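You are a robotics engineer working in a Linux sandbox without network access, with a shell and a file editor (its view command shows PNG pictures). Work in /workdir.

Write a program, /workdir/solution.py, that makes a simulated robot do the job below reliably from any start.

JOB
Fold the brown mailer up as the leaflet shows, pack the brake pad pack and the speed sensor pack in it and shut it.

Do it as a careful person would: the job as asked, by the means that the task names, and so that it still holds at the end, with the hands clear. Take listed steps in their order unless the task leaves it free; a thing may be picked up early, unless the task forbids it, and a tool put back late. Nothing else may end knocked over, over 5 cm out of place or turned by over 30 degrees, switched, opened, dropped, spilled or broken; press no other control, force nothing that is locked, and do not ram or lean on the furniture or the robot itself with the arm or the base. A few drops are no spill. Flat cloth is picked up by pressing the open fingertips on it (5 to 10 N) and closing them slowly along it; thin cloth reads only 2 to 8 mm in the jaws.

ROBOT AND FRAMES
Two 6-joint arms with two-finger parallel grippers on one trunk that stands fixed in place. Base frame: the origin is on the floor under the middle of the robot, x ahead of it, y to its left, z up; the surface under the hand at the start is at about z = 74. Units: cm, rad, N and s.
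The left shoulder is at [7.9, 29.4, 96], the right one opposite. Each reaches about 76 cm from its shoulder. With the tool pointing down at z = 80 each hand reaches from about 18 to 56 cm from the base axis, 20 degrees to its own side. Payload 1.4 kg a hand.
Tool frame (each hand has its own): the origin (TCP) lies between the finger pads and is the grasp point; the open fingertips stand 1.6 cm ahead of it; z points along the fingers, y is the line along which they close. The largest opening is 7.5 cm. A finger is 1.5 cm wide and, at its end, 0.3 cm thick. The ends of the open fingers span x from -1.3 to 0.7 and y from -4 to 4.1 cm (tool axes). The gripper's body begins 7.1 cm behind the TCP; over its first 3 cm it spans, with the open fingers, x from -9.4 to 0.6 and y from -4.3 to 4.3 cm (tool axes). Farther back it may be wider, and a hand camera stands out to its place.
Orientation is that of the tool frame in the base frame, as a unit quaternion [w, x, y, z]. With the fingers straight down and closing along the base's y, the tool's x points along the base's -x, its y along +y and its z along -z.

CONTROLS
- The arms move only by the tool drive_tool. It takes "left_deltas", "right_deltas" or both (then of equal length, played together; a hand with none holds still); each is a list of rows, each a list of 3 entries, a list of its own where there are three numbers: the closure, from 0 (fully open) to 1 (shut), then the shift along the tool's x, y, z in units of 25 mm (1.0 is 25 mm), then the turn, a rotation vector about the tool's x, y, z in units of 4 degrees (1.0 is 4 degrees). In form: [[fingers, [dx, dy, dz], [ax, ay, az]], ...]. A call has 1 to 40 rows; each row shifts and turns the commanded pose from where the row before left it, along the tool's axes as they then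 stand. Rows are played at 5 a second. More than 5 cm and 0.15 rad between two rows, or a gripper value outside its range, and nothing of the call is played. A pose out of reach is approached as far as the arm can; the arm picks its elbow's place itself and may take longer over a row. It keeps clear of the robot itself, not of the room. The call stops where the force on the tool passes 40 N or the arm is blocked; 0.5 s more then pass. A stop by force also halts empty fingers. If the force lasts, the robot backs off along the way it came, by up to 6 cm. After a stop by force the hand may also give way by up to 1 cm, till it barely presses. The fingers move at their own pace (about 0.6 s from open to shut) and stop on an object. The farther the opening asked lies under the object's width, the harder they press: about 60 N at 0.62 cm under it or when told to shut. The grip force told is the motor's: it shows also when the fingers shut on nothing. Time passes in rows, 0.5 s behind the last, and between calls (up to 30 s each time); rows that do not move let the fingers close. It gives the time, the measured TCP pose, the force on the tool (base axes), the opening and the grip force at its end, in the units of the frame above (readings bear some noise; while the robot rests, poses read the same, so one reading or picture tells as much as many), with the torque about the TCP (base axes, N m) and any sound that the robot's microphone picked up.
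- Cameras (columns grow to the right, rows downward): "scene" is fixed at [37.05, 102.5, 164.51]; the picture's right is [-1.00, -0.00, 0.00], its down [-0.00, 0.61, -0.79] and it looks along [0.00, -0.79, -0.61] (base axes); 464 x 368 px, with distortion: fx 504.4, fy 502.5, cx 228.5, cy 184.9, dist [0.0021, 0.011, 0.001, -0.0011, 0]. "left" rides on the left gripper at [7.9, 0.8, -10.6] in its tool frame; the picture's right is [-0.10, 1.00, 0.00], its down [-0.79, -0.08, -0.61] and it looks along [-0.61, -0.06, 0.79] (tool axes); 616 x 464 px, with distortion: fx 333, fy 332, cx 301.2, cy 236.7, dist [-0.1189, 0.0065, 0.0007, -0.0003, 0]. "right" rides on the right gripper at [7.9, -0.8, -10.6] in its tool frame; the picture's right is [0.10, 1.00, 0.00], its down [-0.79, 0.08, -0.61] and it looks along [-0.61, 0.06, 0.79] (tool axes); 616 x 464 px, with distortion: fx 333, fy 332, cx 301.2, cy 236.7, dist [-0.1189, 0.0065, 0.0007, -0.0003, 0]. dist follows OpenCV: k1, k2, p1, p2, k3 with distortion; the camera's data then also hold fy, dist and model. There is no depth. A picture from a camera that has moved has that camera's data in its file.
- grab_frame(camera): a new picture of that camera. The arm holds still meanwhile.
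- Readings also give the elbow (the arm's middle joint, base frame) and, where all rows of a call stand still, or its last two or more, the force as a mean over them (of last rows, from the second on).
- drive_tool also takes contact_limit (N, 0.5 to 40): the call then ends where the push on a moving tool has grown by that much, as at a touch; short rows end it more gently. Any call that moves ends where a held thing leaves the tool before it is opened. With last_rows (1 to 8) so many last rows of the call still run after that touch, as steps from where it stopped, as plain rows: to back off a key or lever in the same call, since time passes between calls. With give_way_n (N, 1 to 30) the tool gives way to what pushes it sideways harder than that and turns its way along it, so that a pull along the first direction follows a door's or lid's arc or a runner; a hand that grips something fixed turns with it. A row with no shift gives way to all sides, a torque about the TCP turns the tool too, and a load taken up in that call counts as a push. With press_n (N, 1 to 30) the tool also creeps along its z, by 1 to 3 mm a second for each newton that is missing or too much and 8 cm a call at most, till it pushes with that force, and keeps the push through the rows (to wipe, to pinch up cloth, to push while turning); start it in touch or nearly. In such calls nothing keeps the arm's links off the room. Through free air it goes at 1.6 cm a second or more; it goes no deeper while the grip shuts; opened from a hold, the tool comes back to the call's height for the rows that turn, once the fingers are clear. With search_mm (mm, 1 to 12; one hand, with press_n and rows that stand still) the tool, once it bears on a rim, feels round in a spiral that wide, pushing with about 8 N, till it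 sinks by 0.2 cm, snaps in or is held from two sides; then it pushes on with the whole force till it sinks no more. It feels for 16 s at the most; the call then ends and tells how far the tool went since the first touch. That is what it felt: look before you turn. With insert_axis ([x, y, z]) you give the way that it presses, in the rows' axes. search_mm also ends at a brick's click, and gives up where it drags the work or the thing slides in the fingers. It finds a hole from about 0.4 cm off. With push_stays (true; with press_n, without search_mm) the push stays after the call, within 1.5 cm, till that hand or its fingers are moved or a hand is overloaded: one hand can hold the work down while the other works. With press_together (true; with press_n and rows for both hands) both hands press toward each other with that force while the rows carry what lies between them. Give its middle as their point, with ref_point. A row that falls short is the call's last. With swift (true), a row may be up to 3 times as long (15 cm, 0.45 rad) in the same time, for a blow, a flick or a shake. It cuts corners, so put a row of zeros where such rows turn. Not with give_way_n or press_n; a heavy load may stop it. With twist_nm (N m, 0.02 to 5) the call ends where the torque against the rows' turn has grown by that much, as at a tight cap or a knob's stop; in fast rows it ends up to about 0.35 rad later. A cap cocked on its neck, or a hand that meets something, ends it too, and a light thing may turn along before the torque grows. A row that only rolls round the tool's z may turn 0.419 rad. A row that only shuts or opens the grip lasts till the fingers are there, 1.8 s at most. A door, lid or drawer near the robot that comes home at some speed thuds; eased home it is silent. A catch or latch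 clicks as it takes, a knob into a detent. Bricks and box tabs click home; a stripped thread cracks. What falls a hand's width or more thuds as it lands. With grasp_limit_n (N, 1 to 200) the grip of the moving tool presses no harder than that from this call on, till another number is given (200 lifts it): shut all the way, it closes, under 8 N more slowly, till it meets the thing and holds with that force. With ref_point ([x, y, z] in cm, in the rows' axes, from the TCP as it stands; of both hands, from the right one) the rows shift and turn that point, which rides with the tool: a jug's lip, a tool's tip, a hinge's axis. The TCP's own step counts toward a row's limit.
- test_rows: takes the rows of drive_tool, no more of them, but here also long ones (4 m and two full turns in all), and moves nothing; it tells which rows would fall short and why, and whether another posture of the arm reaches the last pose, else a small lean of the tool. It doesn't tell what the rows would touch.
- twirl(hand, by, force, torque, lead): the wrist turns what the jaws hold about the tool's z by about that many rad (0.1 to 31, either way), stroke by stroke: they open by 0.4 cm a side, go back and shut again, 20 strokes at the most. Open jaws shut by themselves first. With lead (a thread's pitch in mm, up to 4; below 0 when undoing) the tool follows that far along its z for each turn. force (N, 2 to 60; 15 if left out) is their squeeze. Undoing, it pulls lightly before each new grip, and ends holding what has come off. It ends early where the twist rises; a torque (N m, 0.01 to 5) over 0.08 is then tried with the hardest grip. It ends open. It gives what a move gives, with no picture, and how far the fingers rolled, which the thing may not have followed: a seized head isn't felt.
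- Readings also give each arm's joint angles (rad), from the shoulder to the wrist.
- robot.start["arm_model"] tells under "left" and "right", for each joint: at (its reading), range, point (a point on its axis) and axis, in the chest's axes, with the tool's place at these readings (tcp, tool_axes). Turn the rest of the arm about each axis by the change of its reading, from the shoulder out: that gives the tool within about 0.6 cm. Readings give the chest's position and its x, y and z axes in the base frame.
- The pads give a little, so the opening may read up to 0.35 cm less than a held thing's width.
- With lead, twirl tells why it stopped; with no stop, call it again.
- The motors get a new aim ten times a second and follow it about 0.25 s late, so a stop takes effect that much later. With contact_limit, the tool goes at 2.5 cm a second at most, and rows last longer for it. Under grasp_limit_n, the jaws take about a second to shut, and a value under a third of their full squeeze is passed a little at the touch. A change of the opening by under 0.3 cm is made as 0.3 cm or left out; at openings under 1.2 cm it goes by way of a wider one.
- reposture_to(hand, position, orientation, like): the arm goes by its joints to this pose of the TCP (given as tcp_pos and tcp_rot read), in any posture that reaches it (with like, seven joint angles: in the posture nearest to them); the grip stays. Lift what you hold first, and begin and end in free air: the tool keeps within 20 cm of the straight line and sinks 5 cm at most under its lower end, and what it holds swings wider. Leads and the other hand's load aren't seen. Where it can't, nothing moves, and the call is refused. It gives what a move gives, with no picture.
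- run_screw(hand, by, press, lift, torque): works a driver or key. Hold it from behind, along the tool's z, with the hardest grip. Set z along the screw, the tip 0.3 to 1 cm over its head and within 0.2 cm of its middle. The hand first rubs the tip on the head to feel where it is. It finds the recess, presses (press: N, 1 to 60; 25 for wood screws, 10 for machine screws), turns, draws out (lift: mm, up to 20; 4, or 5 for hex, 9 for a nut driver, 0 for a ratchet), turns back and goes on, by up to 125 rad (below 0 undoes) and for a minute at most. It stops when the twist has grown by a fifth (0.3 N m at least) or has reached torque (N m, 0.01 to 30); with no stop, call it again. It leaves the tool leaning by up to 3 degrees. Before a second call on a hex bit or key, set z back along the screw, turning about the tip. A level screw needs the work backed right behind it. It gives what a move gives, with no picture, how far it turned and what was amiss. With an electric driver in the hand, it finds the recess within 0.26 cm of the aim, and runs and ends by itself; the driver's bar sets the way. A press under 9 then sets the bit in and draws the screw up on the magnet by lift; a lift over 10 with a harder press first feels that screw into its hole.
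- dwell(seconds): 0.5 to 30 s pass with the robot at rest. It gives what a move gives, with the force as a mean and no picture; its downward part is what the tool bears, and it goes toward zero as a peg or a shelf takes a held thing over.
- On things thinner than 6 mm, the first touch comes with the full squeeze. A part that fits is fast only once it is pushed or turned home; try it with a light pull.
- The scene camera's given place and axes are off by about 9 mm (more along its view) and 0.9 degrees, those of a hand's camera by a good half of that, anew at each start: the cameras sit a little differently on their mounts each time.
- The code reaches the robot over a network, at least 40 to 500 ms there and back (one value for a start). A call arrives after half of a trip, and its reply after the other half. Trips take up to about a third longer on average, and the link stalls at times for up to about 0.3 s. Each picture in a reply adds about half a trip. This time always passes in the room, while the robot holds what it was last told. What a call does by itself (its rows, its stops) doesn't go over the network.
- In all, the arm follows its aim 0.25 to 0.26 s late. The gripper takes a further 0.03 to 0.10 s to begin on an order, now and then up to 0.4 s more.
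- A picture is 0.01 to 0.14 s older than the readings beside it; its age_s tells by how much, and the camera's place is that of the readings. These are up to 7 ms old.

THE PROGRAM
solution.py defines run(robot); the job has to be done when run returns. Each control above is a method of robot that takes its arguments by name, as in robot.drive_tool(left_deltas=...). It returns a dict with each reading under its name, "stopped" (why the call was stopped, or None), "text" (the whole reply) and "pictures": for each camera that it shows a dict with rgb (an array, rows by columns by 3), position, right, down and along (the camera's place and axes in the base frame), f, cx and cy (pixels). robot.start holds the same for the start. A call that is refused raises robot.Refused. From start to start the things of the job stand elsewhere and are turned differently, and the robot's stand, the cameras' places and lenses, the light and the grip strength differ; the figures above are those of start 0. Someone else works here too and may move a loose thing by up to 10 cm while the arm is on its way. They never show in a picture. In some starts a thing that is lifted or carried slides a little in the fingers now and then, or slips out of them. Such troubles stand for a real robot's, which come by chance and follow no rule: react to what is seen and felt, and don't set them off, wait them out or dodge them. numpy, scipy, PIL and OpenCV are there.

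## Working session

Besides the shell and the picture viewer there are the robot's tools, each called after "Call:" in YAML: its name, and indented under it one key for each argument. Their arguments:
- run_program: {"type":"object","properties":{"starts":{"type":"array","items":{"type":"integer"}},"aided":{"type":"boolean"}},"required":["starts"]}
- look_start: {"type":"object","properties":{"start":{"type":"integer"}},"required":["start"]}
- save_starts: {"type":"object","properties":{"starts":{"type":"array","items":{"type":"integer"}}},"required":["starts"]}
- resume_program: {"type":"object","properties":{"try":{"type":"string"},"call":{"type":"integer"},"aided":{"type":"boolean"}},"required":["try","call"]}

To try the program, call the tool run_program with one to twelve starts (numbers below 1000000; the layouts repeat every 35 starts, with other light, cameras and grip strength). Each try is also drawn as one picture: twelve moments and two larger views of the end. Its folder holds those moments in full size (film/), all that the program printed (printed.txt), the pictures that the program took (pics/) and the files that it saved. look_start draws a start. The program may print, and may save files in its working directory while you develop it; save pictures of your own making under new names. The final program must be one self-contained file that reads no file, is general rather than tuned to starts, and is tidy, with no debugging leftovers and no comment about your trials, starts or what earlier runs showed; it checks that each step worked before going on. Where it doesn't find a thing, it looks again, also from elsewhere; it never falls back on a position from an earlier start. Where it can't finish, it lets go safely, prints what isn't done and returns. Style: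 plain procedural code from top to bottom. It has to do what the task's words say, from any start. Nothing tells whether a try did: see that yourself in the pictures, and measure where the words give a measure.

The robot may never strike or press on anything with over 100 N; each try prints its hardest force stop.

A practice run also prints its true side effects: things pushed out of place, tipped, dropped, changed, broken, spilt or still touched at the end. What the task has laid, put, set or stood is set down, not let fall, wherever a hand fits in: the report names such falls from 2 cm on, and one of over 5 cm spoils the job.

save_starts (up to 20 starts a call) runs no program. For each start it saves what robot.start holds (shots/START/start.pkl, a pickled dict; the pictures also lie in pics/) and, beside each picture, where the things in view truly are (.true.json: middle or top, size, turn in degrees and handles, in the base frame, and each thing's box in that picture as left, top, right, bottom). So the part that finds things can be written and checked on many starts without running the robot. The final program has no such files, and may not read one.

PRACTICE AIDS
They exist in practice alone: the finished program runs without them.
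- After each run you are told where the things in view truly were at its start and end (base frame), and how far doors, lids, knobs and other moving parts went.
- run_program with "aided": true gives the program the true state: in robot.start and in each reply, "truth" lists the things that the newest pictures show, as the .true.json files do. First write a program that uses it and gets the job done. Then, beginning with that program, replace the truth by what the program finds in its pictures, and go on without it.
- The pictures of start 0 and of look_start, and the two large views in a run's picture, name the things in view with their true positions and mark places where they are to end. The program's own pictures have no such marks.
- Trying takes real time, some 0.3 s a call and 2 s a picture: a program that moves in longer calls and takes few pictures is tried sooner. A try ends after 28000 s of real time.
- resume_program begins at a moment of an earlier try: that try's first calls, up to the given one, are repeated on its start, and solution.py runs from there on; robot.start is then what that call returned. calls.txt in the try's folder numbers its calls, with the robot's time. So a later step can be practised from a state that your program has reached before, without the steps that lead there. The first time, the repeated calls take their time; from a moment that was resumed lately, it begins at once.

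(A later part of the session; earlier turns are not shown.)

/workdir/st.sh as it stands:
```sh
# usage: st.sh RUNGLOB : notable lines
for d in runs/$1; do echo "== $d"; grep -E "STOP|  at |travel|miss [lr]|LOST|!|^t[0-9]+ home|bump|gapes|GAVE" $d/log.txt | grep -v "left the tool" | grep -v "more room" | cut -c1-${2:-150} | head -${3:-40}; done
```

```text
truly, at the start (base frame, cm): brown mailer middle [37.4, -19.6, 74.1], turned -140.0 degrees; brake pad pack middle [56.8, 2.9, 74.8], turned 11.0 degrees; brown mailer inside top [37.6, -19.9, 74.3], turned -140.0 degrees; speed sensor pack middle [23.9, -45.9, 74.8], turned -55.0 degrees; brown mailer right back ear middle [34.0, -33.5, 74.1], turned to 0.0 degrees (shut 90.0, open 0.0); brown mailer right wall top middle [25.5, -29.6, 74.1], turned to 0.0 degrees (shut 90.0, open 0.0); brown mailer right inner wall middle [23.1, -31.6, 74.1], turned to 0.0 degrees (shut 90.0, open 0.0); brown mailer right outer wall middle [28.0, -27.5, 74.1], turned to -0.0 degrees (shut 90.0, open 0.0); brown mailer right lid wing middle [40.4, -39.3, 74.1], turned to 0.0 degrees (shut 90.0, open 0.0); brown mailer back wall middle [42.9, -26.2, 74.1], turned to -0.0 degrees (shut 90.0, open 0.0); brown mailer right front ear middle [23.2, -20.5, 74.1], turned to -0.0 degrees (shut 90.0, open 0.0); brown mailer lid middle [48.3, -32.6, 74.1], turned to -0.0 degrees (shut 90.0, open 0.0); brown mailer front wall middle [31.9, -13.1, 74.1], turned to 0.0 degrees (shut 90.0, open 0.0); brown mailer tuck flap middle [53.4, -38.8, 74.1], turned to -0.0 degrees (shut 90.0, open 0.0); brown mailer left back ear middle [51.6, -18.7, 74.1], turned to 0.0 degrees (shut 90.0, open 0.0); brown mailer left lid wing middle [56.2, -26.1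, 74.1], turned to 0.0 degrees (shut 90.0, open 0.0)
truly, at the end (base frame, cm): brown mailer right wall top middle [42.5, -15.0, 80.0], turned to 82.0 degrees (shut 90.0, open 0.0); brown mailer right outer wall middle [42.5, -15.3, 77.1], turned to 89.6 degrees (shut 90.0, open 0.0); brown mailer right lid wing middle [42.6, -14.1, 77.6], turned to 93.0 degrees (shut 90.0, open 0.0); brown mailer right inner wall middle [42.5, -14.6, 77.2], turned to 97.2 degrees (shut 90.0, open 0.0); brown mailer left wall top middle [43.1, 3.0, 80.0], turned to 81.4 degrees (shut 90.0, open 0.0); brown mailer lid middle [42.9, -6.0, 79.8], turned to 91.1 degrees (shut 90.0, open 0.0); brown mailer left outer wall middle [43.1, 3.4, 77.1], turned to 89.6 degrees (shut 90.0, open 0.0); brown mailer left inner wall middle [43.1, 2.7, 77.2], turned to 97.8 degrees (shut 90.0, open 0.0); brown mailer left lid wing middle [43.1, 2.2, 77.6], turned to 91.4 degrees (shut 90.0, open 0.0); brown mailer front wall middle [37.1, -5.8, 77.0], turned to 89.4 degrees (shut 90.0, open 0.0); brown mailer tuck flap middle [37.4, -5.8, 77.0], turned to 88.4 degrees (shut 90.0, open 0.0); brown mailer back wall middle [48.4, -6.2, 77.1], turned to 90.9 degrees (shut 90.0, open 0.0); leaflet middle [65.2, -52.1, 87.3], turned -135.0 degrees
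truly, parts that move: brown mailer right back ear turns from 90 (shut) to 0 (open) degrees: 0 at the start, -0.2 to 149.6 on the way, 89.5 at the end; brown mailer right wall top turns from 90 (shut) to 0 (open) degrees: 0 at the start, 0 to 98.9 on the way, 82 at the end; brown mailer right inner wall turns from 90 (shut) to 0 (open) degrees: 0 at the start, 0 to 108.3 on the way, 97.2 at the end; brown mailer right outer wall turns from 90 (shut) to 0 (open) degrees: -0 at the start, -1.2 to 90.5 on the way, 89.6 at the end; brown mailer right lid wing turns from 90 (shut) to 0 (open) degrees: 0 at the start, 0 to 163.8 on the way, 93 at the end; brown mailer back wall turns from 90 (shut) to 0 (open) degrees: -0 at the start, -0 to 134.9 on the way, 90.9 at the end; brown mailer right front ear turns from 90 (shut) to 0 (open) degrees: -0 at the start, -25.7 to 172 on the way, 89.5 at the end; brown mailer lid turns from 90 (shut) to 0 (open) degrees: -0 at the start, -3.5 to 91.5 on the way, 91.1 at the end
set the brake pad pack aside: the right hand was held up

start 51: the program ran to its end; ended at 1357 s after 685 calls; force stops 1, the hardest at 40 N; side effects: none; picture: runs/159_start51/film.png
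truly, at the start (base frame, cm): brown mailer middle [39.9, -3.4, 74.1], turned -119.0 degrees; brake pad pack middle [46.4, 26.5, 74.8], turned 48.0 degrees; brown mailer inside top [40.3, -3.5, 74.3], turned -119.0 degrees; speed sensor pack middle [28.6, -32.4, 74.8], turned -78.0 degrees; brown mailer right wall top middle [32.4, -16.9, 74.1], turned to 0.0 degrees (shut 90.0, open 0.0); brown mailer right outer wall middle [34.0, -14.1, 74.1], turned to -0.0 degrees (shut 90.0, open 0.0); brown mailer right inner wall middle [30.9, -19.7, 74.1], turned to 0.0 degrees (shut 90.0, open 0.0); brown mailer right back ear middle [41.8, -17.5, 74.1], turned to 0.0 degrees (shut 90.0, open 0.0); brown mailer right front ear middle [27.0, -9.3, 74.1], turned to -0.0 degrees (shut 90.0, open 0.0); brown mailer right lid wing middle [49.9, -20.6, 74.1], turned to 0.0 degrees (shut 90.0, open 0.0); brown mailer back wall middle [47.4, -7.5, 74.1], turned to -0.0 degrees (shut 90.0, open 0.0); brown mailer front wall middle [32.5, 0.8, 74.1], turned to 0.0 degrees (shut 90.0, open 0.0); brown mailer lid middle [54.8, -11.5, 74.1], turned to -0.0 degrees (shut 90.0, open 0.0); brown mailer tuck flap middle [61.8, -15.4, 74.1], turned to -0.0 degrees (shut 90.0, open 0.0); brown mailer left back ear middle [52.8, 2.6, 74.1], turned to 0.0 degrees (shut 90.0, open 0.0); brown mailer left outer wall middle [45.8, 7.4, 74.1], turned to -0.0 degrees (shut 90.0, open 0.0)
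truly, at the end (base frame, cm): brown mailer left wall top middle [41.5, 9.0, 80.0], turned to 82.5 degrees (shut 90.0, open 0.0); brown mailer right wall top middle [40.7, -9.0, 80.0], turned to 81.3 degrees (shut 90.0, open 0.0); brown mailer left outer wall middle [41.5, 9.4, 77.1], turned to 89.6 degrees (shut 90.0, open 0.0); brown mailer left lid wing middle [41.5, 8.1, 77.7], turned to 92.3 degrees (shut 90.0, open 0.0); brown mailer left inner wall middle [41.5, 8.7, 77.2], turned to 96.7 degrees (shut 90.0, open 0.0); brown mailer right outer wall middle [40.7, -9.3, 77.1], turned to 89.6 degrees (shut 90.0, open 0.0); brown mailer right lid wing middle [40.8, -8.1, 77.7], turned to 91.9 degrees (shut 90.0, open 0.0); brown mailer right inner wall middle [40.8, -8.6, 77.2], turned to 97.9 degrees (shut 90.0, open 0.0); brown mailer lid middle [41.2, 0.0, 79.8], turned to 90.8 degrees (shut 90.0, open 0.0); brown mailer front wall middle [35.5, 0.3, 77.0], turned to 89.4 degrees (shut 90.0, open 0.0); brown mailer back wall middle [46.7, -0.2, 77.1], turned to 91.0 degrees (shut 90.0, open 0.0); leaflet middle [75.1, 9.5, 87.3], turned -79.0 degrees
truly, parts that move: brown mailer right wall top turns from 90 (shut) to 0 (open) degrees: 0 at the start, -1.1 to 99.1 on the way, 81.3 at the end; brown mailer right outer wall turns from 90 (shut) to 0 (open) degrees: -0 at the start, -1.7 to 90.6 on the way, 89.6 at the end; brown mailer right inner wall turns from 90 (shut) to 0 (open) degrees: 0 at the start, 0 to 109.6 on the way, 97.9 at the end; brown mailer right back ear turns from 90 (shut) to 0 (open) degrees: 0 at the start, -0.3 to 154.6 on the way, 89.5 at the end; brown mailer right front ear turns from 90 (shut) to 0 (open) degrees: -0 at the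 start, -15.3 to 170.6 on the way, 89.5 at the end; brown mailer right lid wing turns from 90 (shut) to 0 (open) degrees: 0 at the start, 0 to 161.9 on the way, 91.9 at the end; brown mailer back wall turns from 90 (shut) to 0 (open) degrees: -0 at the start, -0 to 136 on the way, 91 at the end; brown mailer front wall turns from 90 (shut) to 0 (open) degrees: 0 at the start, -10.6 to 143.4 on the way, 89.4 at the end

start 52: the program ran to its end; ended at 1409 s after 713 calls; force stops 0; side effects: none; picture: runs/159_start52/film.png
truly, at the start (base frame, cm): brown mailer middle [36.0, 2.6, 74.1], turned -81.0 degrees; brake pad pack middle [48.6, 31.4, 74.8], turned -123.0 degrees; brown mailer inside top [36.4, 2.7, 74.3], turned -81.0 degrees; speed sensor pack middle [46.2, -37.2, 74.8], turned -73.0 degrees; brown mailer right front ear middle [29.5, -10.1, 74.1], turned to -0.0 degrees (shut 90.0, open 0.0); brown mailer right wall top middle [38.4, -12.7, 74.1], turned to 0.0 degrees (shut 90.0, open 0.0); brown mailer right inner wall middle [38.9, -15.8, 74.1], turned to 0.0 degrees (shut 90.0, open 0.0); brown mailer right outer wall middle [37.9, -9.5, 74.1], turned to -0.0 degrees (shut 90.0, open 0.0); folded riding shorts middle [38.8, 74.0, 76.4], turned -89.0 degrees; brown mailer front wall middle [27.6, 1.3, 74.1], turned to 0.0 degrees (shut 90.0, open 0.0); brown mailer right back ear middle [46.1, -7.4, 74.1], turned to 0.0 degrees (shut 90.0, open 0.0); folded riding shorts middle [38.1, 74.3, 74.8], turned -91.0 degrees; brown mailer back wall middle [44.5, 3.9, 74.1], turned to -0.0 degrees (shut 90.0, open 0.0); brown mailer right lid wing middle [54.4, -4.9, 74.1], turned to 0.0 degrees (shut 90.0, open 0.0);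 brown mailer left front ear middle [25.9, 12.6, 74.1], turned to -0.0 degrees (shut 90.0, open 0.0); brown mailer left inner wall middle [33.1, 21.0, 74.1], turned to 0.0 degrees (shut 90.0, open 0.0)
truly, at the end (base frame, cm): brown mailer right wall top middle [40.5, -8.6, 80.0], turned to 81.8 degrees (shut 90.0, open 0.0); brown mailer left wall top middle [40.6, 9.5, 80.0], turned to 83.8 degrees (shut 90.0, open 0.0); brown mailer right outer wall middle [40.5, -8.9, 77.1], turned to 89.6 degrees (shut 90.0, open 0.0); brown mailer right lid wing middle [40.5, -7.7, 77.7], turned to 91.8 degrees (shut 90.0, open 0.0); brown mailer right inner wall middle [40.5, -8.2, 77.2], turned to 97.4 degrees (shut 90.0, open 0.0); brown mailer left outer wall middle [40.6, 9.8, 77.1], turned to 89.5 degrees (shut 90.0, open 0.0); brown mailer left lid wing middle [40.6, 8.6, 77.7], turned to 90.6 degrees (shut 90.0, open 0.0); brown mailer left inner wall middle [40.6, 9.1, 77.2], turned to 95.4 degrees (shut 90.0, open 0.0); brown mailer lid middle [40.6, 0.5, 79.9], turned to 90.0 degrees (shut 90.0, open 0.0); brown mailer tuck flap middle [35.2, 0.5, 77.2], turned to 89.6 degrees (shut 90.0, open 0.0); brown mailer front wall middle [34.9, 0.5, 77.0], turned to 89.4 degrees (shut 90.0, open 0.0); brown mailer back wall middle [46.2, 0.4, 77.1], turned to 90.9 degrees (shut 90.0, open 0.0); leaflet middle [71.5, -17.5, 87.3], turned -98.0 degrees
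truly, parts that move: brown mailer right front ear turns from 90 (shut) to 0 (open) degrees: -0 at the start, -13.4 to 170.9 on the way, 89.5 at the end; brown mailer right wall top turns from 90 (shut) to 0 (open) degrees: 0 at the start, -1.3 to 98.8 on the way, 81.8 at the end; brown mailer right inner wall turns from 90 (shut) to 0 (open) degrees: 0 at the start, 0 to 108.5 on the way, 97.4 at the end; brown mailer right outer wall turns from 90 (shut) to 0 (open) degrees: -0 at the start, -1.2 to 90.5 on the way, 89.6 at the end; brown mailer front wall turns from 90 (shut) to 0 (open) degrees: 0 at the start, -8.8 to 142.8 on the way, 89.4 at the end; brown mailer right back ear turns from 90 (shut) to 0 (open) degrees: 0 at the start, -4 to 153.5 on the way, 89.5 at the end; brown mailer back wall turns from 90 (shut) to 0 (open) degrees: -0 at the start, -0.1 to 134.6 on the way, 90.9 at the end; brown mailer right lid wing turns from 90 (shut) to 0 (open) degrees: 0 at the start, 0 to 163.1 on the way, 91.8 at the end
pack the brake pad pack: the fingers did not close on the pack

start 53: the program ran to its end; ended at 1486 s after 681 calls; force stops 0; side effects: none; picture: runs/159_start53/film.png
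truly, at the start (base frame, cm): brown mailer middle [39.9, 7.2, 74.1], turned 1.0 degrees; brake pad pack middle [30.4, 42.8, 74.8], turned -112.0 degrees; brown mailer inside top [39.9, 7.6, 74.3], turned 1.0 degrees; speed sensor pack middle [40.2, -24.2, 74.8], turned -63.0 degrees; brown mailer left lid wing middle [29.3, 24.0, 74.1], turned to 0.0 degrees (shut 90.0, open 0.0); brown mailer lid middle [39.6, 24.1, 74.1], turned to -0.0 degrees (shut 90.0, open 0.0); brown mailer left front ear middle [28.6, -1.5, 74.1], turned to -0.0 degrees (shut 90.0, open 0.0); brown mailer left back ear middle [28.3, 15.4, 74.1], turned to 0.0 degrees (shut 90.0, open 0.0); brown mailer tuck flap middle [39.4, 32.1, 74.1], turned to -0.0 degrees (shut 90.0, open 0.0); brown mailer back wall middle [39.8, 15.7, 74.1], turned to -0.0 degrees (shut 90.0, open 0.0); brown mailer left outer wall middle [27.7, 6.9, 74.1], turned to -0.0 degrees (shut 90.0, open 0.0); brown mailer left wall top middle [24.5, 6.9, 74.1], turned to -0.0 degrees (shut 90.0, open 0.0); brown mailer left inner wall middle [21.3, 6.8, 74.1], turned to -0.0 degrees (shut 90.0, open 0.0); brown mailer front wall middle [40.1, -1.3, 74.1], turned to 0.0 degrees (shut 90.0, open 0.0); brown mailer right lid wing middle [49.9, 24.4, 74.1], turned to 0.0 degrees (shut 90.0, open 0.0); brown mailer right back ear middle [51.3, 15.8, 74.1], turned to 0.0 degrees (shut 90.0, open 0.0)
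truly, at the end (base frame, cm): brown mailer right wall top middle [40.2, -9.3, 80.0], turned to 81.6 degrees (shut 90.0, open 0.0); brown mailer right outer wall middle [40.2, -9.6, 77.1], turned to 89.6 degrees (shut 90.0, open 0.0); brown mailer right lid wing middle [40.3, -8.4, 77.6], turned to 92.7 degrees (shut 90.0, open 0.0); brown mailer right inner wall middle [40.2, -8.9, 77.2], turned to 97.6 degrees (shut 90.0, open 0.0); brown mailer left wall top middle [40.6, 8.7, 80.0], turned to 80.5 degrees (shut 90.0, open 0.0); brown mailer left outer wall middle [40.6, 9.1, 77.1], turned to 89.6 degrees (shut 90.0, open 0.0); brown mailer left inner wall middle [40.6, 8.4, 77.2], turned to 98.7 degrees (shut 90.0, open 0.0); brown mailer left lid wing middle [40.6, 7.9, 77.6], turned to 91.1 degrees (shut 90.0, open 0.0); brown mailer lid middle [40.4, -0.3, 79.8], turned to 90.9 degrees (shut 90.0, open 0.0); brown mailer back wall middle [46.0, -0.4, 77.1], turned to 91.0 degrees (shut 90.0, open 0.0); brown mailer tuck flap middle [35.0, -0.2, 77.0], turned to 88.7 degrees (shut 90.0, open 0.0); brown mailer front wall middle [34.7, -0.2, 77.0], turned to 89.4 degrees (shut 90.0, open 0.0)
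truly, parts that move: brown mailer left lid wing turns from 90 (shut) to 0 (open) degrees: 0 at the start, 0 to 161.5 on the way, 91.1 at the end; brown mailer lid turns from 90 (shut) to 0 (open) degrees: -0 at the start, -2.7 to 91.5 on the way, 90.9 at the end; brown mailer left front ear turns from 90 (shut) to 0 (open) degrees: -0 at the start, -25.5 to 168.7 on the way, 89.5 at the end; brown mailer left back ear turns from 90 (shut) to 0 (open) degrees: 0 at the start, -3.6 to 156.8 on the way, 89.5 at the end; brown mailer tuck flap turns from 90 (shut) to 0 (open) degrees: -0 at the start, -0 to 140.8 on the way, 88.7 at the end; brown mailer back wall turns from 90 (shut) to 0 (open) degrees: -0 at the start, -0 to 135.3 on the way, 91 at the end; brown mailer left outer wall turns from 90 (shut) to 0 (open) degrees: -0 at the start, -1.8 to 90.5 on the way, 89.6 at the end; brown mailer left wall top turns from 90 (shut) to 0 (open) degrees: -0 at the start, -0.4 to 99.6 on the way, 80.5 at the end

start 54: the program ran to its end; ended at 1382 s after 711 calls; force stops 0; side effects: none; picture: runs/159_start54/film.png
truly, at the start (base frame, cm): brown mailer middle [36.9, 1.4, 74.1], turned -64.0 degrees; brake pad pack middle [37.2, 26.0, 74.8], turned 124.0 degrees; brown mailer inside top [37.2, 1.6, 74.3], turned -64.0 degrees; speed sensor pack middle [43.1, -28.3, 74.8], turned 129.0 degrees; brown mailer left wall top middle [30.1, 15.3, 74.1], turned to 0.0 degrees (shut 90.0, open 0.0); brown mailer left inner wall middle [28.8, 18.2, 74.1], turned to 0.0 degrees (shut 90.0, open 0.0); brown mailer left outer wall middle [31.5, 12.4, 74.1], turned to -0.0 degrees (shut 90.0, open 0.0); brown mailer left front ear middle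 [24.3, 8.1, 74.1], turned to -0.0 degrees (shut 90.0, open 0.0); brown mailer left back ear middle [39.5, 15.4, 74.1], turned to 0.0 degrees (shut 90.0, open 0.0); brown mailer front wall middle [29.2, -2.3, 74.1], turned to 0.0 degrees (shut 90.0, open 0.0); brown mailer right front ear middle [34.3, -12.6, 74.1], turned to -0.0 degrees (shut 90.0, open 0.0); brown mailer back wall middle [44.6, 5.1, 74.1], turned to -0.0 degrees (shut 90.0, open 0.0); brown mailer left lid wing middle [47.7, 18.1, 74.1], turned to 0.0 degrees (shut 90.0, open 0.0); brown mailer right outer wall middle [42.2, -9.6, 74.1], turned to -0.0 degrees (shut 90.0, open 0.0); brown mailer right wall top middle [43.6, -12.6, 74.1], turned to 0.0 degrees (shut 90.0, open 0.0); brown mailer lid middle [52.1, 8.8, 74.1], turned to -0.0 degrees (shut 90.0, open 0.0)
truly, at the end (base frame, cm): brown mailer left wall top middle [41.4, 9.7, 80.0], turned to 80.1 degrees (shut 90.0, open 0.0); brown mailer right wall top middle [41.6, -8.4, 80.0], turned to 81.3 degrees (shut 90.0, open 0.0); brown mailer left outer wall middle [41.4, 10.0, 77.1], turned to 89.6 degrees (shut 90.0, open 0.0); brown mailer left lid wing middle [41.4, 8.8, 77.7], turned to 92.5 degrees (shut 90.0, open 0.0); brown mailer left inner wall middle [41.4, 9.3, 77.2], turned to 99.1 degrees (shut 90.0, open 0.0); brown mailer right outer wall middle [41.6, -8.7, 77.1], turned to 89.6 degrees (shut 90.0, open 0.0); brown mailer right lid wing middle [41.6, -7.5, 77.7], turned to 91.1 degrees (shut 90.0, open 0.0); brown mailer right inner wall middle [41.6, -8.0, 77.2], turned to 97.9 degrees (shut 90.0, open 0.0); brown mailer lid middle [41.5, 0.7, 79.9], turned to 89.9 degrees (shut 90.0, open 0.0); brown mailer tuck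 flap middle [36.1, 0.6, 77.2], turned to 89.7 degrees (shut 90.0, open 0.0); brown mailer front wall middle [35.8, 0.6, 77.0], turned to 89.4 degrees (shut 90.0, open 0.0); brown mailer back wall middle [47.1, 0.7, 77.1], turned to 91.0 degrees (shut 90.0, open 0.0); leaflet middle [76.1, 11.5, 87.3], turned -100.0 degrees
truly, parts that move: brown mailer left wall top turns from 90 (shut) to 0 (open) degrees: 0 at the start, -0.6 to 99.7 on the way, 80.1 at the end; brown mailer left inner wall turns from 90 (shut) to 0 (open) degrees: 0 at the start, 0 to 110.8 on the way, 99.1 at the end; brown mailer left outer wall turns from 90 (shut) to 0 (open) degrees: -0 at the start, -9.8 to 90.5 on the way, 89.6 at the end; brown mailer left front ear turns from 90 (shut) to 0 (open) degrees: -0 at the start, -22.1 to 164.2 on the way, 89.5 at the end; brown mailer left back ear turns from 90 (shut) to 0 (open) degrees: 0 at the start, 0 to 156.5 on the way, 89.5 at the end; brown mailer front wall turns from 90 (shut) to 0 (open) degrees: 0 at the start, -10.1 to 146 on the way, 89.4 at the end; brown mailer right front ear turns from 90 (shut) to 0 (open) degrees: -0 at the start, -22.1 to 172 on the way, 89.5 at the end; brown mailer back wall turns from 90 (shut) to 0 (open) degrees: -0 at the start, -0 to 135.4 on the way, 91 at the end
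pack the speed sensor pack: the fingers did not close on the pack

start 55: the program ran to its end; ended at 1339 s after 672 calls; force stops 0; side effects: none; picture: runs/159_start55/film.png
truly, at the start (base frame, cm): brown mailer middle [37.8, 3.8, 74.1], turned -87.0 degrees; brake pad pack middle [50.7, 41.8, 74.8], turned -24.0 degrees; brown mailer inside top [38.2, 3.8, 74.3], turned -87.0 degrees; speed sensor pack middle [52.2, -18.1, 74.8], turned -20.0 degrees; brown mailer left wall top middle [36.9, 19.3, 74.1], turned to 0.0 degrees (shut 90.0, open 0.0); brown mailer left outer wall middle [37.1, 16.0, 74.1], turned to -0.0 degrees (shut 90.0, open 0.0); brown mailer left inner wall middle [36.7, 22.4, 74.1], turned to 0.0 degrees (shut 90.0, open 0.0); brown mailer left front ear middle [28.8, 14.8, 74.1], turned to -0.0 degrees (shut 90.0, open 0.0); brown mailer left back ear middle [45.6, 15.8, 74.1], turned to 0.0 degrees (shut 90.0, open 0.0); brown mailer front wall middle [29.3, 3.3, 74.1], turned to -0.0 degrees (shut 90.0, open 0.0); brown mailer back wall middle [46.4, 4.3, 74.1], turned to -0.0 degrees (shut 90.0, open 0.0); brown mailer left lid wing middle [54.2, 15.1, 74.1], turned to 0.0 degrees (shut 90.0, open 0.0); brown mailer lid middle [54.8, 4.8, 74.1], turned to -0.0 degrees (shut 90.0, open 0.0); brown mailer right front ear middle [30.1, -8.1, 74.1], turned to -0.0 degrees (shut 90.0, open 0.0); brown mailer right outer wall middle [38.6, -8.4, 74.1], turned to -0.0 degrees (shut 90.0, open 0.0); brown mailer right back ear middle [46.9, -7.1, 74.1], turned to 0.0 degrees (shut 90.0, open 0.0)
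truly, at the end (base frame, cm): brown mailer left wall top middle [41.4, 9.4, 80.0], turned to 81.1 degrees (shut 90.0, open 0.0); brown mailer right wall top middle [41.1, -8.7, 80.0], turned to 82.0 degrees (shut 90.0, open 0.0); brown mailer left outer wall middle [41.4, 9.7, 77.1], turned to 89.6 degrees (shut 90.0, open 0.0); brown mailer right outer wall middle [41.1, -9.0, 77.1], turned to 89.6 degrees (shut 90.0, open 0.0); brown mailer left lid wing middle [41.4, 8.6, 77.7], turned to 90.2 degrees (shut 90.0, open 0.0); brown mailer left inner wall middle [41.4, 9.0, 77.2], turned to 98.1 degrees (shut 90.0, open 0.0); brown mailer right lid wing middle [41.2, -7.8, 77.7], turned to 91.7 degrees (shut 90.0, open 0.0); brown mailer right inner wall middle [41.1, -8.3, 77.2], turned to 97.2 degrees (shut 90.0, open 0.0); brown mailer lid middle [41.3, 0.4, 79.8], turned to 90.4 degrees (shut 90.0, open 0.0); brown mailer tuck flap middle [35.9, 0.5, 77.1], turned to 89.2 degrees (shut 90.0, open 0.0); brown mailer front wall middle [35.6, 0.5, 77.0], turned to 89.4 degrees (shut 90.0, open 0.0); brown mailer back wall middle [46.9, 0.3, 77.1], turned to 91.0 degrees (shut 90.0, open 0.0)
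truly, parts that move: brown mailer left wall top turns from 90 (shut) to 0 (open) degrees: 0 at the start, 0 to 99.4 on the way, 81.1 at the end; brown mailer left outer wall turns from 90 (shut) to 0 (open) degrees: -0 at the start, -1.2 to 90.5 on the way, 89.6 at the end; brown mailer left inner wall turns from 90 (shut) to 0 (open) degrees: 0 at the start, 0 to 98.8 on the way, 98.1 at the end; brown mailer left front ear turns from 90 (shut) to 0 (open) degrees: -0 at the start, -24.5 to 172 on the way, 89.5 at the end; brown mailer left back ear turns from 90 (shut) to 0 (open) degrees: 0 at the start, -0.3 to 158.5 on the way, 89.5 at the end; brown mailer front wall turns from 90 (shut) to 0 (open) degrees: -0 at the start, -7.9 to 146.9 on the way, 89.4 at the end; brown mailer back wall turns from 90 (shut) to 0 (open) degrees: -0 at the start, -0 to 135.3 on the way, 91 at the end; brown mailer left lid wing turns from 90 (shut) to 0 (open) degrees: 0 at the start, 0 to 160.1 on the way, 90.2 at the end

start 56: the program ran to its end; ended at 1542 s after 712 calls; force stops 0; side effects: none; picture: runs/159_start56/film.png
truly, at the start (base frame, cm): brown mailer middle [31.1, -1.4, 74.1], turned -100.0 degrees; brake pad pack middle [47.5, 24.2, 74.8], turned 67.0 degrees; brown mailer inside top [31.5, -1.5, 74.3], turned -100.0 degrees; speed sensor pack middle [53.4, -27.0, 74.8], turned -31.0 degrees; brown mailer left outer wall middle [33.2, 10.7, 74.1], turned to -0.0 degrees (shut 90.0, open 0.0); brown mailer left wall top middle [33.8, 13.9, 74.1], turned to 0.0 degrees (shut 90.0, open 0.0); brown mailer left front ear middle [24.8, 11.3, 74.1], turned to -0.0 degrees (shut 90.0, open 0.0); brown mailer left inner wall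 middle [34.3, 17.0, 74.1], turned to 0.0 degrees (shut 90.0, open 0.0); brown mailer left back ear middle [41.4, 8.5, 74.1], turned to 0.0 degrees (shut 90.0, open 0.0); brown mailer front wall middle [22.7, 0.0, 74.1], turned to 0.0 degrees (shut 90.0, open 0.0); brown mailer back wall middle [39.6, -2.9, 74.1], turned to -0.0 degrees (shut 90.0, open 0.0); brown mailer left lid wing middle [49.7, 5.9, 74.1], turned to 0.0 degrees (shut 90.0, open 0.0); brown mailer lid middle [47.8, -4.3, 74.1], turned to -0.0 degrees (shut 90.0, open 0.0); brown mailer right outer wall middle [29.1, -13.5, 74.1], turned to -0.0 degrees (shut 90.0, open 0.0); brown mailer right front ear middle [20.9, -11.3, 74.1], turned to -0.0 degrees (shut 90.0, open 0.0); brown mailer right back ear middle [37.5, -14.2, 74.1], turned to 0.0 degrees (shut 90.0, open 0.0)
truly, at the end (base frame, cm): brown mailer right wall top middle [39.6, -9.0, 80.0], turned to 81.1 degrees (shut 90.0, open 0.0); brown mailer left wall top middle [39.5, 9.1, 80.0], turned to 81.2 degrees (shut 90.0, open 0.0); brown mailer right outer wall middle [39.6, -9.3, 77.1], turned to 89.6 degrees (shut 90.0, open 0.0); brown mailer right lid wing middle [39.6, -8.1, 77.6], turned to 92.0 degrees (shut 90.0, open 0.0); brown mailer left outer wall middle [39.5, 9.4, 77.1], turned to 89.6 degrees (shut 90.0, open 0.0); brown mailer left inner wall middle [39.5, 8.7, 77.2], turned to 98.0 degrees (shut 90.0, open 0.0); brown mailer left lid wing middle [39.6, 8.2, 77.6], turned to 91.0 degrees (shut 90.0, open 0.0); brown mailer lid middle [39.6, 0.1, 79.7], turned to 91.4 degrees (shut 90.0, open 0.0); brown mailer back wall middle [45.1, 0.1, 77.1], turned to 91.0 degrees (shut 90.0, open 0.0); brown mailer front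 wall middle [33.9, 0.0, 77.0], turned to 89.5 degrees (shut 90.0, open 0.0); leaflet middle [75.8, -1.8, 87.3], turned -100.0 degrees
truly, parts that move: brown mailer left outer wall turns from 90 (shut) to 0 (open) degrees: -0 at the start, -1.2 to 90.5 on the way, 89.6 at the end; brown mailer left wall top turns from 90 (shut) to 0 (open) degrees: 0 at the start, 0 to 99.6 on the way, 81.2 at the end; brown mailer left front ear turns from 90 (shut) to 0 (open) degrees: -0 at the start, -12.4 to 166 on the way, 89.5 at the end; brown mailer left inner wall turns from 90 (shut) to 0 (open) degrees: 0 at the start, 0 to 99.4 on the way, 98 at the end; brown mailer left back ear turns from 90 (shut) to 0 (open) degrees: 0 at the start, -4.1 to 158.4 on the way, 89.5 at the end; brown mailer front wall turns from 90 (shut) to 0 (open) degrees: 0 at the start, -9 to 142.2 on the way, 89.5 at the end; brown mailer back wall turns from 90 (shut) to 0 (open) degrees: -0 at the start, -0 to 135.1 on the way, 91 at the end; brown mailer left lid wing turns from 90 (shut) to 0 (open) degrees: 0 at the start, 0 to 160.2 on the way, 91 at the end

start 57: the program ran to its end; ended at 2206 s after 978 calls; force stops 0; side effects: none; picture: runs/159_start57/film.png
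truly, at the start (base frame, cm): brown mailer middle [39.9, -32.4, 74.1], turned -60.0 degrees; brake pad pack middle [75.1, -11.9, 74.8], turned -99.0 degrees; brown mailer inside top [40.2, -32.2, 74.3], turned -60.0 degrees; speed sensor pack middle [21.6, -43.8, 74.8], turned -8.0 degrees; brown mailer right front ear middle [38.3, -46.5, 74.1], turned to -0.0 degrees (shut 90.0, open 0.0); brown mailer front wall middle [32.5, -36.6, 74.1], turned to 0.0 degrees (shut 90.0, open 0.0); brown mailer right outer wall middle [46.0, -43.0, 74.1], turned to -0.0 degrees (shut 90.0, open 0.0); brown mailer right wall top middle [47.6, -45.8, 74.1], turned to 0.0 degrees (shut 90.0, open 0.0); brown mailer right inner wall middle [49.2, -48.5, 74.1], turned to 0.0 degrees (shut 90.0, open 0.0); brown mailer left front ear middle [26.8, -26.6, 74.1], turned to -0.0 degrees (shut 90.0, open 0.0); brown mailer right back ear middle [52.9, -38.1, 74.1], turned to 0.0 degrees (shut 90.0, open 0.0); brown mailer back wall middle [47.3, -28.1, 74.1], turned to -0.0 degrees (shut 90.0, open 0.0); brown mailer left outer wall middle [33.8, -21.7, 74.1], turned to -0.0 degrees (shut 90.0, open 0.0); brown mailer left wall top middle [32.1, -18.9, 74.1], turned to -0.0 degrees (shut 90.0, open 0.0); brown mailer left back ear middle [41.4, -18.2, 74.1], turned to 0.0 degrees (shut 90.0, open 0.0); brown mailer left inner wall middle [30.5, -16.2, 74.1], turned to -0.0 degrees (shut 90.0, open 0.0)
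truly, at the end (base frame, cm): brown mailer right wall top middle [45.3, -18.6, 80.0], turned to 82.1 degrees (shut 90.0, open 0.0); brown mailer right lid wing middle [45.4, -17.8, 77.7], turned to 91.1 degrees (shut 90.0, open 0.0); brown mailer right outer wall middle [45.3, -19.0, 77.1], turned to 89.6 degrees (shut 90.0, open 0.0); brown mailer right inner wall middle [45.3, -18.3, 77.2], turned to 97.2 degrees (shut 90.0, open 0.0); brown mailer lid middle [45.7, -9.6, 79.8], turned to 90.3 degrees (shut 90.0, open 0.0); brown mailer tuck flap middle [40.3, -9.4, 77.1], turned to 89.3 degrees (shut 90.0, open 0.0); brown mailer front wall middle [40.0, -9.4, 77.0], turned to 89.4 degrees (shut 90.0, open 0.0); brown mailer left wall top middle [46.0, -0.6, 80.0], turned to 83.5 degrees (shut 90.0, open 0.0); brown mailer back wall middle [51.2, -9.8, 77.1], turned to 91.0 degrees (shut 90.0, open 0.0); brown mailer left outer wall middle [46.0, -0.3, 77.1], turned to 89.6 degrees (shut 90.0, open 0.0); brown mailer left lid wing middle [46.0, -1.4, 77.7], turned to 88.9 degrees (shut 90.0, open 0.0); brown mailer left inner wall middle [46.0, -1.0, 77.2], turned to 95.8 degrees (shut 90.0, open 0.0)
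truly, parts that move: brown mailer right front ear turns from 90 (shut) to 0 (open) degrees: -0 at the start, -21.5 to 170.5 on the way, 89.5 at the end; brown mailer front wall turns from 90 (shut) to 0 (open) degrees: 0 at the start, -10.4 to 145.8 on the way, 89.4 at the end; brown mailer right outer wall turns from 90 (shut) to 0 (open) degrees: -0 at the start, -6.2 to 90.6 on the way, 89.6 at the end; brown mailer right wall top turns from 90 (shut) to 0 (open) degrees: 0 at the start, 0 to 99 on the way, 82.1 at the end; brown mailer right inner wall turns from 90 (shut) to 0 (open) degrees: 0 at the start, 0 to 103.6 on the way, 97.2 at the end; brown mailer left front ear turns from 90 (shut) to 0 (open) degrees: -0 at the start, -21.5 to 169.5 on the way, 89.5 at the end; brown mailer right back ear turns from 90 (shut) to 0 (open) degrees: 0 at the start, -23.5 to 151.2 on the way, 89.5 at the end; brown mailer back wall turns from 90 (shut) to 0 (open) degrees: -0 at the start, -3 to 135.1 on the way, 91 at the end
fold the back ear: the hands need more room for this
fold the back ear: the hands need more room for this
pack the speed sensor pack: the pack has moved
crease the tuck: the hands need more room for this

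start 58: the program ran to its end; ended at 1626 s after 748 calls; force stops 0; side effects: none; picture: runs/159_start58/film.png
truly, at the start (base frame, cm): brown mailer middle [34.4, -35.6, 74.1], turned -16.0 degrees; brake pad pack middle [58.7, -14.8, 74.8], turned 137.0 degrees; brown mailer inside top [34.6, -35.2, 74.3], turned -16.0 degrees; speed sensor pack middle [17.8, -55.2, 74.8], turned 125.0 degrees; brown mailer left outer wall middle [22.7, -32.2, 74.1], turned to -0.0 degrees (shut 90.0, open 0.0); brown mailer left wall top middle [19.6, -31.3, 74.1], turned to 0.0 degrees (shut 90.0, open 0.0); brown mailer left front ear middle [21.1, -40.5, 74.1], turned to -0.0 degrees (shut 90.0, open 0.0); brown mailer left back ear middle [25.7, -24.3, 74.1], turned to 0.0 degrees (shut 90.0, open 0.0); brown mailer left inner wall middle [16.5, -30.4, 74.1], turned to 0.0 degrees (shut 90.0, open 0.0); brown mailer front wall middle [32.1, -43.8, 74.1], turned to 0.0 degrees (shut 90.0, open 0.0); brown mailer back wall middle [36.8, -27.3, 74.1], turned to -0.0 degrees (shut 90.0, open 0.0); brown mailer left lid wing middle [29.2, -16.3, 74.1], turned to 0.0 degrees (shut 90.0, open 0.0); brown mailer tuck flap middle [41.3, -11.6, 74.1], turned to -0.0 degrees (shut 90.0, open 0.0); brown mailer lid middle [39.1, -19.3, 74.1], turned to -0.0 degrees (shut 90.0, open 0.0); brown mailer right outer wall middle [46.2, -38.9, 74.1], turned to -0.0 degrees (shut 90.0, open 0.0); brown mailer right front ear middle [43.2, -46.8, 74.1], turned to -0.0 degrees (shut 90.0, open 0.0)
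truly, at the end (base frame, cm): brown mailer right wall top middle [41.7, -15.2, 80.0], turned to 82.5 degrees (shut 90.0, open 0.0); brown mailer right outer wall middle [41.7, -15.5, 77.1], turned to 89.6 degrees (shut 90.0, open 0.0); brown mailer right lid wing middle [41.8, -14.3, 77.8], turned to 92.8 degrees (shut 90.0, open 0.0); brown mailer right inner wall middle [41.7, -14.8, 77.2], turned to 96.7 degrees (shut 90.0, open 0.0); brown mailer left wall top middle [43.0, 2.8, 80.0], turned to 81.5 degrees (shut 90.0, open 0.0); brown mailer lid middle [42.4, -6.2, 79.9], turned to 89.5 degrees (shut 90.0, open 0.0); brown mailer left outer wall middle [43.0, 3.1, 77.1], turned to 89.6 degrees (shut 90.0, open 0.0); brown mailer left lid wing middle [42.9, 1.9, 77.8], turned to 91.8 degrees (shut 90.0, open 0.0); brown mailer left inner wall middle [42.9, 2.4, 77.2], turned to 97.7 degrees (shut 90.0, open 0.0); brown mailer tuck flap middle [37.0, -5.8, 77.3], turned to 90.1 degrees (shut 90.0, open 0.0); brown mailer front wall middle [36.7, -5.8, 77.0], turned to 89.4 degrees (shut 90.0, open 0.0); brown mailer back wall middle [47.9, -6.6, 77.1], turned to 91.0 degrees (shut 90.0, open 0.0); leaflet middle [55.8, -60.6, 87.3], turned -140.0 degrees
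truly, parts that move: brown mailer left outer wall turns from 90 (shut) to 0 (open) degrees: -0 at the start, -1 to 90.5 on the way, 89.6 at the end; brown mailer left wall top turns from 90 (shut) to 0 (open) degrees: 0 at the start, -0.6 to 99.5 on the way, 81.5 at the end; brown mailer left front ear turns from 90 (shut) to 0 (open) degrees: -0 at the start, -25.2 to 168.5 on the way, 89.5 at the end; brown mailer left back ear turns from 90 (shut) to 0 (open) degrees: 0 at the start, -0.2 to 156.5 on the way, 89.5 at the end; brown mailer left inner wall turns from 90 (shut) to 0 (open) degrees: 0 at the start, -0.5 to 98.3 on the way, 97.7 at the end; brown mailer front wall turns from 90 (shut) to 0 (open) degrees: 0 at the start, -9.8 to 147.1 on the way, 89.4 at the end; brown mailer back wall turns from 90 (shut) to 0 (open) degrees: -0 at the start, -0 to 135.3 on the way, 91 at the end; brown mailer left lid wing turns from 90 (shut) to 0 (open) degrees: 0 at the start, 0 to 162.3 on the way, 91.8 at the end
pack the speed sensor pack: the pack has moved
```

```bash
cd /workdir && sh st.sh "159_start43" 220 && ls runs/159_start43 runs/159_start43/film && cat runs/159_start43/calls.txt | cut -c1-200 | head -30
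```

```text
== runs/159_start43
t6 STOP row 11 (right hand): the force on the tool passed its limit at 58 N (the readin 
t6   at right [ 36.3 -24.7  95.3] [-163.7  -24.7   21.3] q [0.2 0.2 1.7 1.2 0.  0.5] F [-5.  -2.8 -2.8] want [0. 0. 0.] eadings are from after the stop); the commanded pose is now the measured one
t7 STOP row 4 (right hand): the arm was blocked (upper arm on something outside) 
t7   at right [ 36.1 -27.1  96.4] [-163.9  -27.1   22.4] q [0.1 0.2 1.6 1.3 0.  0.4] F [0.  1.5 0.4] want [0. 0. 0.] the commanded pose is now the measured one
t7 bump right [ 13.8  19.7 159.3 126.4   1.4  40.8]
t9 STOP row 4 (right hand): the force on the tool passed its limit at 57 N (the reading 
t9   at right [ 33.7 -22.2  96.8] [-166.3  -22.2   22.8] q [ 0.4  0.1  1.7  1.2 -0.1  0.5] F [-4.1  0.7 -3.6] want [0. 0. 0.] adings are from after the stop); the commanded pose is now the measured one
t9 STOP row 1 (right hand): the arm was blocked (upper arm on something outside) 
t9   at right [ 34.2 -23.2  96.7] [-165.8  -23.2   22.7] q [ 0.3  0.1  1.7  1.2 -0.   0.5] F [0.4 2.6 1.4] want [0. 0. 0.] the commanded pose is now the measured one
t9 bump right [ 33.7  10.1 169.6 122.5  -4.9  49.6]
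t11 STOP row 4 (right hand): the force on the tool passed its limit at 60 N (the reading 
t11   at right [ 33.3 -21.5  96.4] [-166.7  -21.5   22.4] q [ 0.4  0.1  1.7  1.2 -0.   0.5] F [-2.  -0.2 -2.6] want [0. 0. 0.] adings are from after the stop); the commanded pose is now the measured one
t13 STOP row 3 (right hand): the arm was blocked (upper arm on something outside) 
t13   at right [ 34.2 -23.3  97.4] [-165.8  -23.3   23.4] q [ 0.3  0.1  1.7  1.2 -0.1  0.5] F [-1.6 -1.5 -1.8] want [0. 0. 0.] the commanded pose is now the measured one
t13 bump right [ 34.6   8.9 168.1 124.1  -5.6  49.2]
t14 STOP row 3 (right hand): the arm was blocked (upper arm on something outside) 
t14   at right [ 33.6 -22.8  97.3] [-166.4  -22.8   23.3] q [ 0.4  0.1  1.7  1.3 -0.   0.5] F [-2.2 -1.2 -2.1] want [0. 0. 0.] the commanded pose is now the measured one
t14 bump right [ 36.    8.6 168.8 125.3  -4.   50.8]
t15 GAVE UP the right arm was stopped on its way
t15 ! GAVE UP the right arm was stopped on its way
t26 STOP row 27 (right hand): the arm was blocked (forearm on something outside) 
t26   at right [ 31.8 -13.9  99. ] [-168.2  -13.9   25. ] q [ 0.5 -0.1  1.8  1.   0.1  0.3] F [ 2.4 -7.1  2.3] want [0. 0. 0.] he commanded pose is now the measured one
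t36 STOP row 29 (right hand): the arm was blocked (forearm on something outside) 
t36   at right [ 30.8  -6.6 100.2] [-169.2   -6.6   26.2] q [ 0.6 -0.1  1.8  0.9  0.3  0.1] F [ 6.  -2.   6.7] want [0. 0. 0.] he commanded pose is now the measured one
t43 STOP row 8 (right hand): the arm was blocked (forearm on something outside) 
t43   at right [ 38.6  -9.4 103.8] [-161.4   -9.4   29.8] q [0.5 0.  1.6 0.9 0.3 0.3] F [ 3.1 -5.4  4.2] want [0. 0. 0.] e commanded pose is now the measured one
t47 STOP row 12 (right hand): the arm was blocked (forearm on something outside) 
t47   at right [ 37.7  -7.  102.7] [-162.3   -7.    28.7] q [0.5 0.1 1.6 0.9 0.4 0.2] F [ 4.2 -2.6 -1.8] want [0. 0. 0.] he commanded pose is now the measured one
t51 STOP row 12 (right hand): the arm was blocked (forearm on something outside) 
t51   at right [ 34.8  -6.2 102.6] [-165.2   -6.2   28.6] q [0.5 0.1 1.6 0.9 0.5 0.2] F [-0.9 -4.  15.2] want [0. 0. 0.] he commanded pose is now the measured one
runs/159_start43:
calls.txt
film
film.png
log.txt
pics
printed.txt
solution.py
trace.pkl

runs/159_start43/film:
00_0s.png
01_6s.png
02_6s.png
03_12s.png
04_20s.png
05_26s.png
06_26s.png
07_36s.png
08_43s.png
09_48s.png
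10_48s.png
11_52s.png
1 3.4 s drive_tool
2 6.1 s drive_tool
3 7.4 s drive_tool
4 8.8 s drive_tool
5 9.4 s drive_tool
6 10.7 s drive_tool
7 11.6 s drive_tool
8 12.6 s drive_tool
9 13.4 s drive_tool
10 14.4 s drive_tool
11 15.2 s drive_tool
12 20.2 s drive_tool
13 26.2 s drive_tool
14 30.2 s drive_tool
15 36.5 s drive_tool
16 40.6 s drive_tool
17 42.6 s drive_tool
18 43.6 s drive_tool
19 46.6 s drive_tool
20 47.9 s drive_tool
21 50.8 s drive_tool
22 52.3 s drive_tool
```

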